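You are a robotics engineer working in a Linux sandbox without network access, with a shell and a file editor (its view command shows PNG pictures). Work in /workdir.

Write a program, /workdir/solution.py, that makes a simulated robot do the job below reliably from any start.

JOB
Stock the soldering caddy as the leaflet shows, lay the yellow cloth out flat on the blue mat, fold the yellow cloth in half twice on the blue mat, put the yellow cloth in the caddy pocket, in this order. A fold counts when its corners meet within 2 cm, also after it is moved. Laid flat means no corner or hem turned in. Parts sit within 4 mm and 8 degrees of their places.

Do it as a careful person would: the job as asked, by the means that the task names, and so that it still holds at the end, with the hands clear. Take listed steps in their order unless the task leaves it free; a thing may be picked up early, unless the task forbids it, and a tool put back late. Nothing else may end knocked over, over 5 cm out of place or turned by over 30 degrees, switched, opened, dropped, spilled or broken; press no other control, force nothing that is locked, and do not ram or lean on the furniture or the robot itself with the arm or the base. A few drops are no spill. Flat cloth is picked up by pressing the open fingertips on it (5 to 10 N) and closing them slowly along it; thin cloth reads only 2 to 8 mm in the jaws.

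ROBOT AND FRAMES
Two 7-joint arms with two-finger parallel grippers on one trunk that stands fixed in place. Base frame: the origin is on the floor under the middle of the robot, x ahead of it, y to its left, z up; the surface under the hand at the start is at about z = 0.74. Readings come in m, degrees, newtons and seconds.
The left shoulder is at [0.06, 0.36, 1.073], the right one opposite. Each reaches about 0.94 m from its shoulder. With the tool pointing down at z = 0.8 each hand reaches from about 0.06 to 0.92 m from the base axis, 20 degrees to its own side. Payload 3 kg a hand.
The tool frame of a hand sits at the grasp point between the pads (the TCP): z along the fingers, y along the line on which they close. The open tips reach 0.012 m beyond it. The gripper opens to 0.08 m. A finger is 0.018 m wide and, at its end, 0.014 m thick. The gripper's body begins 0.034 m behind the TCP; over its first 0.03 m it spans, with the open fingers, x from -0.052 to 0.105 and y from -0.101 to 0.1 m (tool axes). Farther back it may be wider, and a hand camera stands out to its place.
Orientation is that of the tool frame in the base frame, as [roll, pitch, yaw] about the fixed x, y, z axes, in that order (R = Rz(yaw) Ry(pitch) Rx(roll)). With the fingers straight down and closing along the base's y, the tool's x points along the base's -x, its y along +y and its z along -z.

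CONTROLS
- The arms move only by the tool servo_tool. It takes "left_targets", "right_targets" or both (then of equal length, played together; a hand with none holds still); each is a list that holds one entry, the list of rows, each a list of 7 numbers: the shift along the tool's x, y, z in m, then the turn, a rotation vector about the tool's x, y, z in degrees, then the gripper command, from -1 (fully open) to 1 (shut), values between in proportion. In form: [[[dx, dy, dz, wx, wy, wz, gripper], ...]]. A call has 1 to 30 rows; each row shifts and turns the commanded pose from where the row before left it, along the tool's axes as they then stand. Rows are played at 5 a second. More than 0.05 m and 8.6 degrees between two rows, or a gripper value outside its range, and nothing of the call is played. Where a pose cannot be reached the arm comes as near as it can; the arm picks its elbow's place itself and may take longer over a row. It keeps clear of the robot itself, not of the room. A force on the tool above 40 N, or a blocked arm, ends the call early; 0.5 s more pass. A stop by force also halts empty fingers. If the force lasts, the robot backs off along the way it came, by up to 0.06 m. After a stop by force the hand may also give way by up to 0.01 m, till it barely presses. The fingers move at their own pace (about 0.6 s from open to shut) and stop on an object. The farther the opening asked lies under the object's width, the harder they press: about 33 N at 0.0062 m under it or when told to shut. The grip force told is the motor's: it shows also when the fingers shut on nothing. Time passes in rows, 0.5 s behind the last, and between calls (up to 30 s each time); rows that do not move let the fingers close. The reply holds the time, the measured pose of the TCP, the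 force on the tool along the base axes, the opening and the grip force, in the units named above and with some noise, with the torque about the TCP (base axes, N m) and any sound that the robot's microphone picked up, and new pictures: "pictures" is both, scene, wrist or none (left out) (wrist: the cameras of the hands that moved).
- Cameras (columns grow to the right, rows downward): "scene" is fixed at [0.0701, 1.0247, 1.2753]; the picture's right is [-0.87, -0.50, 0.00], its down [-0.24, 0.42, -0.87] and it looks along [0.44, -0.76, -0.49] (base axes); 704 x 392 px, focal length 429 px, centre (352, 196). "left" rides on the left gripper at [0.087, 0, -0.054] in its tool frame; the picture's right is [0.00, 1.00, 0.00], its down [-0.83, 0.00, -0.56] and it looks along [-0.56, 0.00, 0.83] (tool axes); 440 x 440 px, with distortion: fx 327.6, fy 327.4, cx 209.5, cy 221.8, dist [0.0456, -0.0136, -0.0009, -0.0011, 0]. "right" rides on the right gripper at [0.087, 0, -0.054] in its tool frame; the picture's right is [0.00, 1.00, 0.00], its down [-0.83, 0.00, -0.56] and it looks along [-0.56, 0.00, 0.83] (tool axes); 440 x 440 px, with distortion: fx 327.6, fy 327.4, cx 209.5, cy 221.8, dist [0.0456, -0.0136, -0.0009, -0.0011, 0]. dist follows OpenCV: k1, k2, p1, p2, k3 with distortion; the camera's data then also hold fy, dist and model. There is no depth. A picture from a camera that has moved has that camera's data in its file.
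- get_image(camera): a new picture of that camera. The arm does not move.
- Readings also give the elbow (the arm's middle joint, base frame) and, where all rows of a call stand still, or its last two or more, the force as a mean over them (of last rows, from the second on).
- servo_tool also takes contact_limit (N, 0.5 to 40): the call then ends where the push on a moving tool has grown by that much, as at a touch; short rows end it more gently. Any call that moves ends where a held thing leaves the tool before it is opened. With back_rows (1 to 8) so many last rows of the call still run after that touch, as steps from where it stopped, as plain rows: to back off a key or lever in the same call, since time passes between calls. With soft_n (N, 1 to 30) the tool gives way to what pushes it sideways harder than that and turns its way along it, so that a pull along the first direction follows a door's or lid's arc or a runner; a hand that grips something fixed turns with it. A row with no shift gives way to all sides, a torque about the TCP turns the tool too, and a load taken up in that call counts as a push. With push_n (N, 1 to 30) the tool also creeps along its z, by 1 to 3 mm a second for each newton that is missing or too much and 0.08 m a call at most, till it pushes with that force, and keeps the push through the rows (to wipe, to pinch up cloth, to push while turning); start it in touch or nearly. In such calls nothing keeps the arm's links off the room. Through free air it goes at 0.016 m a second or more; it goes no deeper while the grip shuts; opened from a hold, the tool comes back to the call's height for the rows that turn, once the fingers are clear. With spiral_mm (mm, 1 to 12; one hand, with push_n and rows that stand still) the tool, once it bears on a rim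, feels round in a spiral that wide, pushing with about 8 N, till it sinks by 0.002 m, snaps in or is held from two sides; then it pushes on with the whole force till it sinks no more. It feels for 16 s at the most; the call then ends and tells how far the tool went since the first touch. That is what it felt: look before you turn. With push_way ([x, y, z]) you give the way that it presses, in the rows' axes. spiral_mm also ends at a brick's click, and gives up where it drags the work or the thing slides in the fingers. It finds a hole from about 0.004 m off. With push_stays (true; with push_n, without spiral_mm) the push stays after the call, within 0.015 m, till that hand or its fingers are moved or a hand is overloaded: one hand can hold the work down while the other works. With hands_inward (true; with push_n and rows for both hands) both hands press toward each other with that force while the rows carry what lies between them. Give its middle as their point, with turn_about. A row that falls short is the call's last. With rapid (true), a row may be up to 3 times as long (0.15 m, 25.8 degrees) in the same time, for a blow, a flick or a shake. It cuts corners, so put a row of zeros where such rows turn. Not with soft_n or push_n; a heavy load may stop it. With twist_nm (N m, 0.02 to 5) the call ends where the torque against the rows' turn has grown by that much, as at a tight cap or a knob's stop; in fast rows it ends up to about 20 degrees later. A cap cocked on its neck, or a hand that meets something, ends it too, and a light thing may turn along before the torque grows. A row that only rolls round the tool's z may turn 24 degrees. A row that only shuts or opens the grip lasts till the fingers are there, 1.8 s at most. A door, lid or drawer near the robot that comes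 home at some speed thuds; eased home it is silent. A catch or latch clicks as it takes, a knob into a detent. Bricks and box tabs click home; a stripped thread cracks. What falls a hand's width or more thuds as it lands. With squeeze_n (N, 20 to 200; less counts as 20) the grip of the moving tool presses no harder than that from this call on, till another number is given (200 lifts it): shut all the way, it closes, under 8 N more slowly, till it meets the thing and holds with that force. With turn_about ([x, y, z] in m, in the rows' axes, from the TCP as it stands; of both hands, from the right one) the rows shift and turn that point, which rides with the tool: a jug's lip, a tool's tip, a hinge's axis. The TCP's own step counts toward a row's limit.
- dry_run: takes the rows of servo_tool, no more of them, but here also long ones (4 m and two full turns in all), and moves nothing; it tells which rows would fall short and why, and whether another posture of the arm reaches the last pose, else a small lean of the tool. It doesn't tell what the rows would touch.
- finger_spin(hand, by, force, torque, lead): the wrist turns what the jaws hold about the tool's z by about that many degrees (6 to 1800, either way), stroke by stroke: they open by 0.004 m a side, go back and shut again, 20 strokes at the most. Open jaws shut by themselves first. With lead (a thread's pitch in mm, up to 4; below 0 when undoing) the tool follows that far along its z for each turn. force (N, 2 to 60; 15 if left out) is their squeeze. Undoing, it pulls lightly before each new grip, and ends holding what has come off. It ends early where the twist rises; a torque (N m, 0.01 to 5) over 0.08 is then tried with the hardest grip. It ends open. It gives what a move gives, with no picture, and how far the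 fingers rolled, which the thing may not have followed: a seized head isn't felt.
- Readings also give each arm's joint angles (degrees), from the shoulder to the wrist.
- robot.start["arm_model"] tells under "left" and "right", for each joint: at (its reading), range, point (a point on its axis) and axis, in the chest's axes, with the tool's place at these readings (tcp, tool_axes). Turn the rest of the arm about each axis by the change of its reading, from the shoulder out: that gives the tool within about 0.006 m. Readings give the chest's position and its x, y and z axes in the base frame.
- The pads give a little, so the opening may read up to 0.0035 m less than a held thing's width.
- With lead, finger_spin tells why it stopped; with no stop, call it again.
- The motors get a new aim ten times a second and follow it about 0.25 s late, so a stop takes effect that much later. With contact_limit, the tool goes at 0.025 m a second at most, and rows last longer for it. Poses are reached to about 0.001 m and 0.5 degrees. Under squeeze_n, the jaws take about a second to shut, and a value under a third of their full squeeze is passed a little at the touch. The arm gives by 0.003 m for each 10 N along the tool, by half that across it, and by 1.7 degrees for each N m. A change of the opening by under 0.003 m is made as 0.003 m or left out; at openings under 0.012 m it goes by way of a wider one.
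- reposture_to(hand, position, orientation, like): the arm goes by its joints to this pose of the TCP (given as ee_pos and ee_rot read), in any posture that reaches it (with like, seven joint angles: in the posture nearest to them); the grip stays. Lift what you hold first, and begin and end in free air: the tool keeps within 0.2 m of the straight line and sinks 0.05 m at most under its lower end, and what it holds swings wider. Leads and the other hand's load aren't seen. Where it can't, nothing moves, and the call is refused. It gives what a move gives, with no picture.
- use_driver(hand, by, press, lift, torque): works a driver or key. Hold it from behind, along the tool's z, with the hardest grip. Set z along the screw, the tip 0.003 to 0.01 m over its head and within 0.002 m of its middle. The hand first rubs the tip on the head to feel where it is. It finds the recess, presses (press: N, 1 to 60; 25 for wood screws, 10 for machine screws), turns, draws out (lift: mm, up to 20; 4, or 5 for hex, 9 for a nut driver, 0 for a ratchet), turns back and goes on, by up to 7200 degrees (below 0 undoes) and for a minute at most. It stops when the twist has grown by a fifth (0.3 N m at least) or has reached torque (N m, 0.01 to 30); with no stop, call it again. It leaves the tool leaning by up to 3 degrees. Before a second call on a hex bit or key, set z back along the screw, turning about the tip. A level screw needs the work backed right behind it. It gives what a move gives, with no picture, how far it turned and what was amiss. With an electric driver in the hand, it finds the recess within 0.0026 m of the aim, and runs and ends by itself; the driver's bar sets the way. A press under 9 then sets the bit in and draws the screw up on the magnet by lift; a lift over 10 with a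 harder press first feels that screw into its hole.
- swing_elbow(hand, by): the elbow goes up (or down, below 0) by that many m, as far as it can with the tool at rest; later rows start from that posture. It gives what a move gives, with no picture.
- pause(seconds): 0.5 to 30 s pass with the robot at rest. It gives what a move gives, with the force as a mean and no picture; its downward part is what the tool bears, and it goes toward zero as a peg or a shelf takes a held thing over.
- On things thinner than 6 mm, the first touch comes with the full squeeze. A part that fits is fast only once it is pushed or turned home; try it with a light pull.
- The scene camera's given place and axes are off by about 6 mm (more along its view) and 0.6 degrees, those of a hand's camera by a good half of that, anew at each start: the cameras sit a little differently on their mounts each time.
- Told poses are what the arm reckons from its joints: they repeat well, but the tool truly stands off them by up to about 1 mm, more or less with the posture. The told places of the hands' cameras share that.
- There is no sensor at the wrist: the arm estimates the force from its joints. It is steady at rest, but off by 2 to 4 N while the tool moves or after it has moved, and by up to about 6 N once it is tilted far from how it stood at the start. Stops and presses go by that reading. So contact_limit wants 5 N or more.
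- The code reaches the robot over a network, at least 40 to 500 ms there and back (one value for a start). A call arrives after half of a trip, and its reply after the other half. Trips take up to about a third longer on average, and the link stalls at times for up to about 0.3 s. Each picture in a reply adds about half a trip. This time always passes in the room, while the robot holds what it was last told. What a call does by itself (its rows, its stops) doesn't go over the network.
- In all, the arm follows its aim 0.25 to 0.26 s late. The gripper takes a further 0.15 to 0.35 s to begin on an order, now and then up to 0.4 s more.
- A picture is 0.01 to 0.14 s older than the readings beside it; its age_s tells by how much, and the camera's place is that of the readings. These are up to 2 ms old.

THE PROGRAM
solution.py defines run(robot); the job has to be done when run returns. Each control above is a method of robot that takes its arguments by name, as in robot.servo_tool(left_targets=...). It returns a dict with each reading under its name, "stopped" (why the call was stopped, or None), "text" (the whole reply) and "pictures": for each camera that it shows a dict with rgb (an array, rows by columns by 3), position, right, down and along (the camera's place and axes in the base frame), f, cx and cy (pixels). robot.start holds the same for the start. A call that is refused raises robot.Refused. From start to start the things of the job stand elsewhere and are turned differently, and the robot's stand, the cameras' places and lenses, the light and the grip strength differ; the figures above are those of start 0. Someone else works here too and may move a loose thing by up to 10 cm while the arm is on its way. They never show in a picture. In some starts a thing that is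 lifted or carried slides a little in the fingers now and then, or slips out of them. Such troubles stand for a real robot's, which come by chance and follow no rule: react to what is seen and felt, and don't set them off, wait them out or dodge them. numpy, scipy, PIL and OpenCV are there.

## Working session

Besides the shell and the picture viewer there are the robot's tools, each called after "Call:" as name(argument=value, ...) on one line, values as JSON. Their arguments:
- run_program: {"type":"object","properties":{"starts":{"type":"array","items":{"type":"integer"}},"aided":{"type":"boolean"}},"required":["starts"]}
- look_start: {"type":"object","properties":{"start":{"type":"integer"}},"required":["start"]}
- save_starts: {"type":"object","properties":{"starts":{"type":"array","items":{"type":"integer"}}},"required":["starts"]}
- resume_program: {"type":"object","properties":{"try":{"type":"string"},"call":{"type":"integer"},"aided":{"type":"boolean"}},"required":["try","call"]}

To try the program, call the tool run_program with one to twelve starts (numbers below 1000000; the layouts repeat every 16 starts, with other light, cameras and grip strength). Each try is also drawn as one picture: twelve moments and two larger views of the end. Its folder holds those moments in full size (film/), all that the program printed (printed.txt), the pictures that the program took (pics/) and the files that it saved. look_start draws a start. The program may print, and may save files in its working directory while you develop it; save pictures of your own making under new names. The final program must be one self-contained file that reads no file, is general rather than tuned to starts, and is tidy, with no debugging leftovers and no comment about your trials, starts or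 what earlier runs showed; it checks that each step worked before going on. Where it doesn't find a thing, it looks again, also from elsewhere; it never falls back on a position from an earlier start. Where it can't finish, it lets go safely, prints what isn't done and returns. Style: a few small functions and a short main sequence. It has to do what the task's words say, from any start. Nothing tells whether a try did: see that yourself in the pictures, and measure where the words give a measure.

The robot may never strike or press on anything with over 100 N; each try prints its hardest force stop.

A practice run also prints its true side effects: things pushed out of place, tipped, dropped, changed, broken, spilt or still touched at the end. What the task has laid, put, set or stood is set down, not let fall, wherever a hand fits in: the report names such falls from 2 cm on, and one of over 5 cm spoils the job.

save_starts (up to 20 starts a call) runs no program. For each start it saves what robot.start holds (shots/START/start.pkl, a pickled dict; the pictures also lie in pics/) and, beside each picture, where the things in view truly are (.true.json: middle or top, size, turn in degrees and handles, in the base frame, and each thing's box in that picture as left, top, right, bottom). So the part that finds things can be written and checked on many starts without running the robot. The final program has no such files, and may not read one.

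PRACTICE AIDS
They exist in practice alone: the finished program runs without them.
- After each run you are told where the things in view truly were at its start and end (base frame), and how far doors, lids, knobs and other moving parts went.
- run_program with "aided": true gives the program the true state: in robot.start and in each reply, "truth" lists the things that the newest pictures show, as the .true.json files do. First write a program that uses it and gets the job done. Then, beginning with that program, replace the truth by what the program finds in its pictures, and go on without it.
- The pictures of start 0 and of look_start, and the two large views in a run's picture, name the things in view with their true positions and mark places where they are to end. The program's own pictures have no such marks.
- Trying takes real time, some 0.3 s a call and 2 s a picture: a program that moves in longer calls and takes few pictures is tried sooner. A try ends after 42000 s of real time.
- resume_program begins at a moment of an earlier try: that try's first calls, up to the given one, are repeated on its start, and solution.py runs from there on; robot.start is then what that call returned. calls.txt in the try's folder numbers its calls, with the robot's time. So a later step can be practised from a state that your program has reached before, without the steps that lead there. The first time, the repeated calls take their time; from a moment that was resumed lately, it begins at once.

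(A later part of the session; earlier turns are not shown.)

```bash
cd /workdir && ls && wc -l src/*.py | grep -v _0
```

```text
__pycache__
b.sh
build.sh
ds.pkl
ed.py
exp
fake.py
flat.pkl
keep001.pkl
keep002.pkl
keep003.pkl
keep004.pkl
keep005.pkl
keep006.pkl
keep007.pkl
keep008.pkl
keep009.pkl
keep010.pkl
keep011.pkl
keep012.pkl
keep013.pkl
keep014.pkl
keep015.pkl
keep016.pkl
keep017.pkl
keep018.pkl
keep019.pkl
keep020.pkl
keep021.pkl
keep022.pkl
keep023.pkl
keep024.pkl
keep025.pkl
keep026.pkl
keep027.pkl
keep028.pkl
keep029.pkl
keep030.pkl
keep031.pkl
keep032.pkl
keep033.pkl
keep034.pkl
keep035.pkl
keep036.pkl
lc.sh
ld.py
lg.sh
log.txt
lr.sh
m.py
mp.py
off.py
pics
pk.py
runs
seq.py
shots
solution.py
src
start0
t_asl.py
t_at.py
t_box.py
t_caddy0.py
t_cal.py
t_cl.py
t_cls.py
t_cnt.py
t_col.py
t_conv.py
t_corner.py
t_cyc.py
t_dbg.py
t_dry.py
t_dry2.py
t_ds.py
t_dsf.py
t_dsv.py
t_ear.py
t_ears.py
t_f2.py
t_f3.py
t_f4.py
t_far.py
t_find.py
t_flat.py
t_flat2.py
t_flat3.py
t_flaw.py
t_fold.py
t_force.py
t_g5.py
t_gap.py
t_gate.py
t_gt.py
t_hem.py
t_hov.py
t_hs.py
t_hs2.py
t_lip.py
t_loop.py
t_low.py
t_off2.py
t_off3.py
t_once.py
t_once2.py
t_ops.py
t_pairs.py
t_peek.py
t_pf.py
t_pic.py
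t_pin.py
t_pl4.py
t_pl5.py
t_pl6.py
t_pl7.py
t_place.py
t_plan.py
t_plan2.py
t_plan3.py
t_pocket.py
t_pocket2.py
t_prof.py
t_rel.py
t_res.py
t_res2.py
t_seq.py
t_shear.py
t_shear2.py
t_side.py
t_sl.py
t_smoke.py
t_smoke2.py
t_smoke3.py
t_sp.py
t_states.py
t_ter.py
t_top.py
t_track.py
t_track2.py
t_trail.py
t_train.py
t_train2.py
t_unc.py
t_unc2.py
t_why.py
t_why2.py
t_why3.py
t_wipe.py
t_x.py
t_zoom.py
top.py
tp.py
v
   309 src/a_core.py
   116 src/b_view.py
    52 src/b_view_old.py
    31 src/c_bench.py
    31 src/c_bench_old.py
   100 src/c_parts.py
    96 src/core0.py
    94 src/d_bench.py
   148 src/d_find.py
   380 src/d_stock.py
   285 src/e_cloth.py
   152 src/e_shape.py
   713 src/f_cloth.py
    21 src/g_main.py
    34 src/view0.py
 12145 total
```

```bash
cd /workdir && sed -n 1,330p src/f_cloth.py
```

```text
# ---------------------------------------------------------------- the cloth: taking it and laying it

BITE, GAP, INSET = 0.045, 0.008, 0.009
THICK, RIDGE, STAGGER = 0.002, 0.044, 0.01
FOLDED_OFF, STOWED_OFF, OPEN_CORNER = 0.007, 0.01, 0.0165
EMPTY, TWOFOLD, PLAIN, FOURFOLD, JAMMED = 0.0009, 0.0018, 0.00205, 0.0029, 0.0075
LIPS = np.array([0.005, 0.013, 0.013, 0.009])
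HURRY, TIME_UP = 3500, 7000


class Pinch:
    """A grip on the cloth's edge: one finger on the mat outside it, the other on the cloth."""

    def __init__(self, hand, point, normal, to_partner, layers=1, lean=None, bite=BITE):
        self.hand, self.point, self.normal, self.layers = hand, point, normal, layers
        self.wide, self.floor, self.clear = bite + GAP, 0.0, 0.004
        self.calm, self.least = -0.2, EMPTY
        self.inward = across(normal) * np.sign(across(normal) @ to_partner)
        self.yaw = heading(self.inward)
        if lean is None:
            lean = np.interp(norm(to_partner), [0.13, 0.22], [14 if hand == "left" else 22, 0])
        self.upright = leaned(tool(self.yaw), self.inward, lean)
        self.R = leaned(self.upright, -normal, 0.4 + 1.6 * layers)
        self.start, self.end = point - normal * (bite - GAP) / 2, point - normal * (bite - 0.006)

    def pose(self, xy, height, turned=0.0, trail=0.0):
        """The pose that has the shut fingertips at a height over the mat; trail swings them to the far side."""
        R = turn(UP, turned) @ turn(np.r_[self.inward * (1 if self.hand == "left" else -1), 0], trail) @ self.upright
        R = in_reach(self.hand, above(xy, height + 0.012), R)[1]
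        return above(xy, height + tip_depth(R, 0.002)), R

    def pressing(self, height, shut=0.0):
        """The pose that has the fingertips at a height over the cloth, open or shut by a share."""
        xy = self.start + (self.end - self.start) * shut
        R = in_reach(self.hand, above(xy, self.floor + height + 0.016), self.R)[1]
        return above(xy, self.floor + THICK * self.layers + height + tip_depth(R, self.wide * (1 - shut))), R

    def margin(self, terrain):
        """The least room that the reach, the mat's edge and the things on the bench leave to this grip."""
        p = above(self.start, self.floor + 0.004 + tip_depth(self.R, self.wide))
        wrist = abs(nearest(self.yaw - easy_yaw(self.hand, p), 0))
        reach = min(reach_left(self.hand, above(xy, 0.014), self.R) for xy in (self.start, self.end))
        on_mat = (self.point + self.normal * (GAP + 0.014) - terrain.bench.corner)[0] + 0.008
        room = terrain.room_for_hand((p, self.R), self.wide) - 0.005
        return min(reach + 0.01, on_mat, (150 - wrist) / 1000, self.stretch() - self.calm, room)

    def stretch(self):
        """How far the arm is out beyond the folded postures in which a pressing hand chatters."""
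        return norm(self.end - 0.21 * self.R[:2, 2] - SHOULDER[self.hand][:2]) - 0.47


class Ridge(Pinch):
    """A grip with both fingers on the cloth, which rises between them along the line to the other hand."""

    def __init__(self, hand, point, to_partner, layers, leans):
        super().__init__(hand, point, across(unit(to_partner)), to_partner, layers)
        self.start = self.end = point
        self.wide, self.calm, self.least = RIDGE, 0.02, TWOFOLD
        for lean in leans:
            self.R = self.upright = leaned(tool(self.yaw), to_partner, lean)
            if self.stretch() > 0.06:
                break


class HemRidge(Ridge):
    """The left hand's ridge at the hems of two layers: it lands flat on the upper one, and then tips onto the lower one."""

    def __init__(self, hem, to_partner):
        super().__init__("left", hem - to_partner * 0.001, to_partner, 2, [-1])
        self.upright, self.calm, self.least = leaned(self.R, to_partner, 23), 0.18, FOURFOLD


class Lip(Pinch):
    """A grip on both faces of a hem that stands up; the fingers pass over one that lies flat."""

    def __init__(self, hand, corner, normal, inward):
        super().__init__(hand, corner + inward * 0.013, normal, inward)
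        self.start = self.end = self.point - self.normal * 0.014
        self.wide, self.R = 0.04, self.upright


class Spine(Pinch):
    """A grip on both faces of the folded cloth's spine, which stands up: the inner finger just over the cloth, the outer one lower."""

    def __init__(self, hand, point, normal, to_partner, lean, clear=0.002):
        super().__init__(hand, point, normal, to_partner, 4, lean, 0.027)
        self.clear, self.least = clear, FOURFOLD + 0.0003 if hand == "left" else EMPTY
        self.R = leaned(self.upright, -normal, np.degrees((0.0065 + clear) / (self.wide + 0.014)))

    def pressing(self, height, shut=0.0):
        return super().pressing(height - (self.wide * (1 - shut) + 0.014) * abs(self.R[2, 1]), shut)


def edge_grips(left, right, outward, kind=Pinch, leans=(None, None), **options):
    """Both hands' grips on the edge between two corners."""
    along = unit(left - right)
    left, right = left - along * INSET, right + along * INSET
    return [kind("left", left, outward, right - left, lean=leans[0], **options),
            kind("right", right, outward, left - right, lean=leans[1], **options)]


def sheet_grips(corners):
    """Both ends of the open cloth's middle line."""
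    left, right = corners[:2].mean(0), corners[2:].mean(0)
    way = unit(right - left)
    return [Ridge("left", left + way * 0.018, way, 1, [0]), Ridge("right", right - way * 0.018, -way, 1, [0, 8, 15, 22])]


def strip_grips(hem, spine):
    """Both ends of the strip's middle line."""
    way = unit(spine - hem)
    return [HemRidge(hem, way), Ridge("right", spine - way * 0.012, -way, 2, [24])]


def stack_grips(corners, **options):
    """Both ends of the folded cloth's near edge."""
    return edge_grips(corners[0], corners[3], across(unit(corners[0] - corners[3])), Spine, (5, 24), **options)


def elbow_room(grips):
    return min(arms_apart(*((above(xy, 0.014), g.upright) for g, xy in zip(grips, places)))
               for places in ([g.start for g in grips], [g.end for g in grips]))


def come_over(rig, grips):
    """Brings the open hands just over their grips, the left one from its own side."""
    if all(g.hand == "left" for g in grips):
        rig.travel("right", *RIGHT_REST)
    for g in grips[::-1]:
        p, R = g.pressing(0.12)
        aside = [0, 0.12, 0.03] if g.hand == "left" and len(grips) > 1 else 0
        if not rig.go({g.hand: [in_reach(g.hand, p + aside, g.R) + (g.wide,)]}):
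            return False
    return rig.go({g.hand: [g.pressing(height) for height in (0.08, 0.065, 0.035, 0.02, 0.012, 0.008)] for g in grips})


def stroke(rig, grip, shift, tip):
    """Presses the left hand down, while it slides inward or tips about its fingertips."""
    (p, R), steps = rig.pose("left"), np.clip(np.arange(8) / 5, 0, 1)
    axes = [leaned(R, grip.inward, tip * s) for s in steps]
    track = [(p + (R - S)[:, 2] * 0.012 + np.r_[grip.inward * shift * s, 0], S, grip.wide) for s, S in zip(steps, axes)]
    rig.play({"left": track}, push_n=7, squeeze_n=200)


def hem_shown(rig, grip):
    """How far the cloth reaches out behind the middles of the left fingertips, beside each of them."""
    view, (p, R), behind = rig.view("left"), rig.pose("left"), np.arange(0.04, -0.02, -0.0005)
    tips = [above(p + R @ [0, side * 0.016, 0.012], 0) for side in (1, -1)]
    on_cloth = [sample(yellow(view), view.pixels(tip - np.outer(behind, np.r_[grip.inward, 0]))) > 0.5 for tip in tips]
    log("  hem shown", np.array([max(behind[seen], default=-0.02) for seen in on_cloth]) * 1000, rig.now["t"])  #DEV
    return np.array([max(behind[seen], default=-0.02) for seen in on_cloth])


def land_on_hem(rig, grip):
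    """Sets the left fingertips down with their middles on the hem."""
    for attempt in range(3):
        stroke(rig, grip, 0, 0)
        off = hem_shown(rig, grip).mean() + 0.0005
        if abs(off) < 0.0025 or attempt == 2:
            return
        grip.start = grip.end = grip.start - grip.inward * off
        rig.go({"left": [raised(rig.pose("left"), 0.015), grip.pressing(0.015), grip.pressing(0.008)]})


def bare_lower_hem(rig, grip):
    """Slides the top layer back till enough of the hem below it shows, and tips the fingers onto that; tells whether it showed."""
    slid, more = 0.0, 0.011
    land_on_hem(rig, grip)
    while more > 0.002 and slid < 0.021:
        stroke(rig, grip, more, 0)
        slid, more = slid + more, min(0.0125 - hem_shown(rig, grip).min(), 0.007)
    stroke(rig, grip, *((-slid, 0) if more > 0.003 else (0, 23)))
    grip.start, grip.end, grip.R = rig.pose("left")[0][:2], rig.pose("left")[0][:2], rig.pose("left")[1]
    return more <= 0.003


def slide_back(rig, grip):
    """Holds the ridge lightly, and draws its outer layer back out to the hem of the inner one; goes in again if it has lost that."""
    (p, R), inward, light = raised(rig.pose("left"), 0.002), np.r_[grip.inward, 0], rig.width("left") + 0.003
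    for start, end, opening in ((0, -0.008, light), (-0.008, -0.004, 0.009), (-0.004, 0, 0.009)):
        steps = [(start, opening)] * 4 + [(s, opening) for s in np.linspace(start, end, 5)] + [(end, opening)] + [(end, 0)] * 4
        rig.play({"left": [(p + inward * s, R, opening) for s, opening in steps]})
        say(rig, "slid back %.3f" % end)  #DEV
        if rig.width("left") > FOURFOLD:
            return


def gather(rig, grips):
    """Presses the open fingers on the cloth and shuts them slowly; an arm that would chatter presses by its own give."""
    hands, least = [g.hand for g in grips], 0.01 + THICK * grips[-1].layers
    push, give = {"push_n": 7}, 0
    if min(g.stretch() for g in grips) < 0.015:
        push, give = {}, 0.0018
        for g in grips:
            rig.play({g.hand: [g.pressing(height) + (g.wide,) for height in np.arange(0.007, -0.004, -0.001)]}, contact_limit=6)
            log("  touched", g.hand, (rig.pose(g.hand)[0] - g.pressing(0)[0])[2], rig.now[g.hand + "_ft_force"])  #DEV
    for attempt in range(3):
        wide = min(grips[0].wide, max(rig.width(hand) for hand in hands))
        openings = np.r_[[wide] * 6, np.arange(wide - 0.0045, least + 0.001, -0.0045), [least] * 2]
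        shifts = (wide - np.r_[wide, wide, openings[:-2]]) / 2
        stop = rig.play({g.hand: [(rig.pose(g.hand)[0] + np.r_[unit(g.end - g.start) * s, -give], rig.pose(g.hand)[1], opening)
                                  for s, opening in zip(shifts, openings)] for g in grips}, squeeze_n=200, **push)
        if not push: say(rig, "  gathered", hands)  #DEV
        if not stop or max(rig.width(hand) for hand in hands) < 0.02:
            break
    rig.play({hand: [(*raised(rig.pose(hand), 0.001), 0)] * 4 for hand in hands})
    if isinstance(grips[0], HemRidge): say(rig, "shut inside")  #DEV


def set_on(rig, grips):
    """Brings the hands to their grips; at a double hem the left one goes first, and bares the lower layer."""
    if isinstance(grips[0], HemRidge):
        return come_over(rig, grips[:1]) and bare_lower_hem(rig, grips[0]) and come_over(rig, grips[1:])
    return come_over(rig, grips)


def pinch_up(rig, grips):
    """Takes the cloth by these grips; lets go again unless all hands hold all its layers."""
    hands = [g.hand for g in grips]
    if set_on(rig, grips):
        gather(rig, grips)
        for g in grips:
            if rig.width(g.hand) < g.least and rig.go({g.hand: [g.pressing(up) + (g.wide,) for up in (0.012, 0.02, 0.02, 0.012, 0.008)]}):
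                log("  REGRIP", g.hand)  #DEV
                gather(rig, [g])
        if isinstance(grips[0], HemRidge) and rig.width("left") > FOURFOLD:
            slide_back(rig, grips[0])
        say(rig, "pinched %s %d stretch %s" % (type(grips[0]).__name__, grips[-1].layers, np.round([g.stretch() for g in grips], 2)), hands)  #DEV
        if all(rig.width(g.hand) > g.least for g in grips):
            return True
    log("  PINCH FAILED")  #DEV
    back_off(rig, hands)
    return False


def take_by_faces(rig, grips):
    """Shuts the fingers just over the cloth, on an edge that stands up; gives the grips that hold it."""
    if not come_over(rig, grips):
        return []
    shares = np.r_[0, np.linspace(0, 1, 8), 1, 1, 1]
    rig.play({g.hand: [g.pressing(g.clear, late) + (g.wide * (1 - s),) for s, late in zip(shares, np.r_[0, shares])] for g in grips})
    say(rig, "lip grip %d" % grips[0].layers, [g.hand for g in grips])  #DEV
    return [g for g in grips if rig.width(g.hand) > g.least]


def back_off(rig, hands):
    rig.play({hand: [(*raised(rig.pose(hand), up), 0.04) for up in (0.003, 0.004, 0.005, 0.02, 0.05, 0.09)] for hand in hands})


class Carry:
    """The hands that hold the cloth; they move as one, given by their middle and the heading along the held edge."""

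    def __init__(self, rig, grips):
        self.rig, self.grips, self.hands = rig, grips, [g.hand for g in grips]
        places = [rig.pose(g.hand)[0][:2] if rig else g.end for g in grips]
        self.start, self.half = np.mean(places, 0), norm(places[0] - places[-1]) / 2
        self.line = nearest(heading(places[0] - places[-1] if self.half else across(grips[0].normal)), 80)

    def poses(self, middle, height, line, trail=0):
        return [g.pose(middle + toward(line) * self.half * side, height, line - self.line, trail) for g, side in zip(self.grips, (1, -1))]

    def move(self, stages, speed, **options):
        stop = self.rig.move(dict(zip(self.hands, zip(*(self.poses(*stage) for stage in stages)))), speed, **options)
        if stop and "left the tool" not in stop:
            raise Snagged

    def lift(self, over, to, height, line):
        """Peels the cloth off the mat and takes it, hanging, to a place."""
        over = (self.start + over) / 2
        stages = [(self.start, 0.04, self.line), (over, height * 0.7, self.line)]
        stages += [(over + (to - over) * s, height + 0.02, self.line + (line - self.line) * s) for s in (0.2, 0.4, 0.6, 0.8, 1)]
        self.move(stages + [(to, height, line)] * 3, 0.18, pictures=PICS)

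    def tighten(self, middle, height, line, most):
        """Parts the hands, each by so much at the most, till the cloth between them is taut."""
        track, before = [], self.half
        for self.half in np.arange(before, np.clip(0.139, before, before + most) + 0.003, 0.0017):
            track.append([pose + (self.rig.opening[hand],) for hand, pose in zip(HANDS, self.poses(middle, height, line))])
        stop = self.rig.play(dict(zip(HANDS, zip(*track))), contact_limit=6)
        self.half = norm(self.rig.pose("left")[0] - self.rig.pose("right")[0]) / 2 - 0.003 * bool(stop)
        say(self.rig, "tightened %.3f to %.3f" % (2 * before, 2 * self.half))  #DEV

    def lay(self, hem, way, length, line):
        """Lays most of the hanging length along a way, the trailing hem ending at a place."""
        stages = (-0.05, length + 0.012), (-0.01, length - 0.008), (length - 0.02, 0.035)
        self.move([(hem + way * ahead, height, line) for ahead, height in stages], 0.12)

    def is_flipped(self, way, line):
        """Whether cloth that is laid along a way comes to lie the other side up."""
        return toward(heading(self.grips[0].normal) + line - self.line) @ way < 0

    def let_go(self, way, flipped, wide=BITE + GAP):
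        """Opens the fingers so that the cloth between them unrolls along the way; a hem that is turned over is wiped open."""
        if flipped:
            steps = [(0, 0, 0.03), (0, 0, 0.03)] + [(s, 0, 0.03) for s in np.arange(0.014, wide + 0.022, 0.012)]
        else:
            opening = np.linspace(0.02, wide, 5)
            steps = [(s / 2, 0, w) for s, w in zip(np.r_[0, 0, opening], np.r_[opening, wide, wide])]
        steps += [(steps[-1][0], up, steps[-1][2]) for up in (0.02, 0.05)]
        tracks = {hand: [] for hand in self.hands}
        for hand, (s, up, opening) in itertools.product(self.hands, steps):
            p, R = self.rig.pose(hand)
            q, S = in_reach(hand, p + np.r_[way * s, up], R)
            tracks[hand].append((q + UP * (tip_depth(S, opening) - tip_depth(R, 0.002)), S, opening))
        self.rig.play(tracks, pictures=PICS)


# ---------------------------------------------------------------- the cloth: where to lay it

def room_on_mat(terrain, corners):
    x, y = (corners - terrain.bench.corner).T
    hems = np.linspace(corners, np.roll(corners, 1, 0), 12).reshape(-1, 2)
    room = terrain.room(np.c_[hems, [MAT + 0.003] * len(hems)])
    return min(x.min() - 0.005, y.min() + 0.405, room.min() - 0.012 - np.mean(room < 0))


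def carry_margins(terrain, grips, line, stages):
    """The room for both hands at these stages (middle, height, how far they may lean to reach) of laying the cloth."""
    carry = Carry(None, grips)
    for middle, height, lean in stages:
        for g, side in zip(grips, (1, -1)):
            yield lean + reach_left(g.hand, above(middle + toward(line) * carry.half * side, height), turn(UP, line - carry.line) @ g.upright)
        poses = carry.poses(middle, height, line)
        yield 2 * (arms_apart(*poses) - 0.04)
        yield from (2 * terrain.room_for_hand(pose, 0.03) for pose in poses)


def grip_margins(terrain, grips):
    yield from (g.stretch() - g.calm for g in grips)
    yield 2 * (elbow_room(grips) - 0.04)
```

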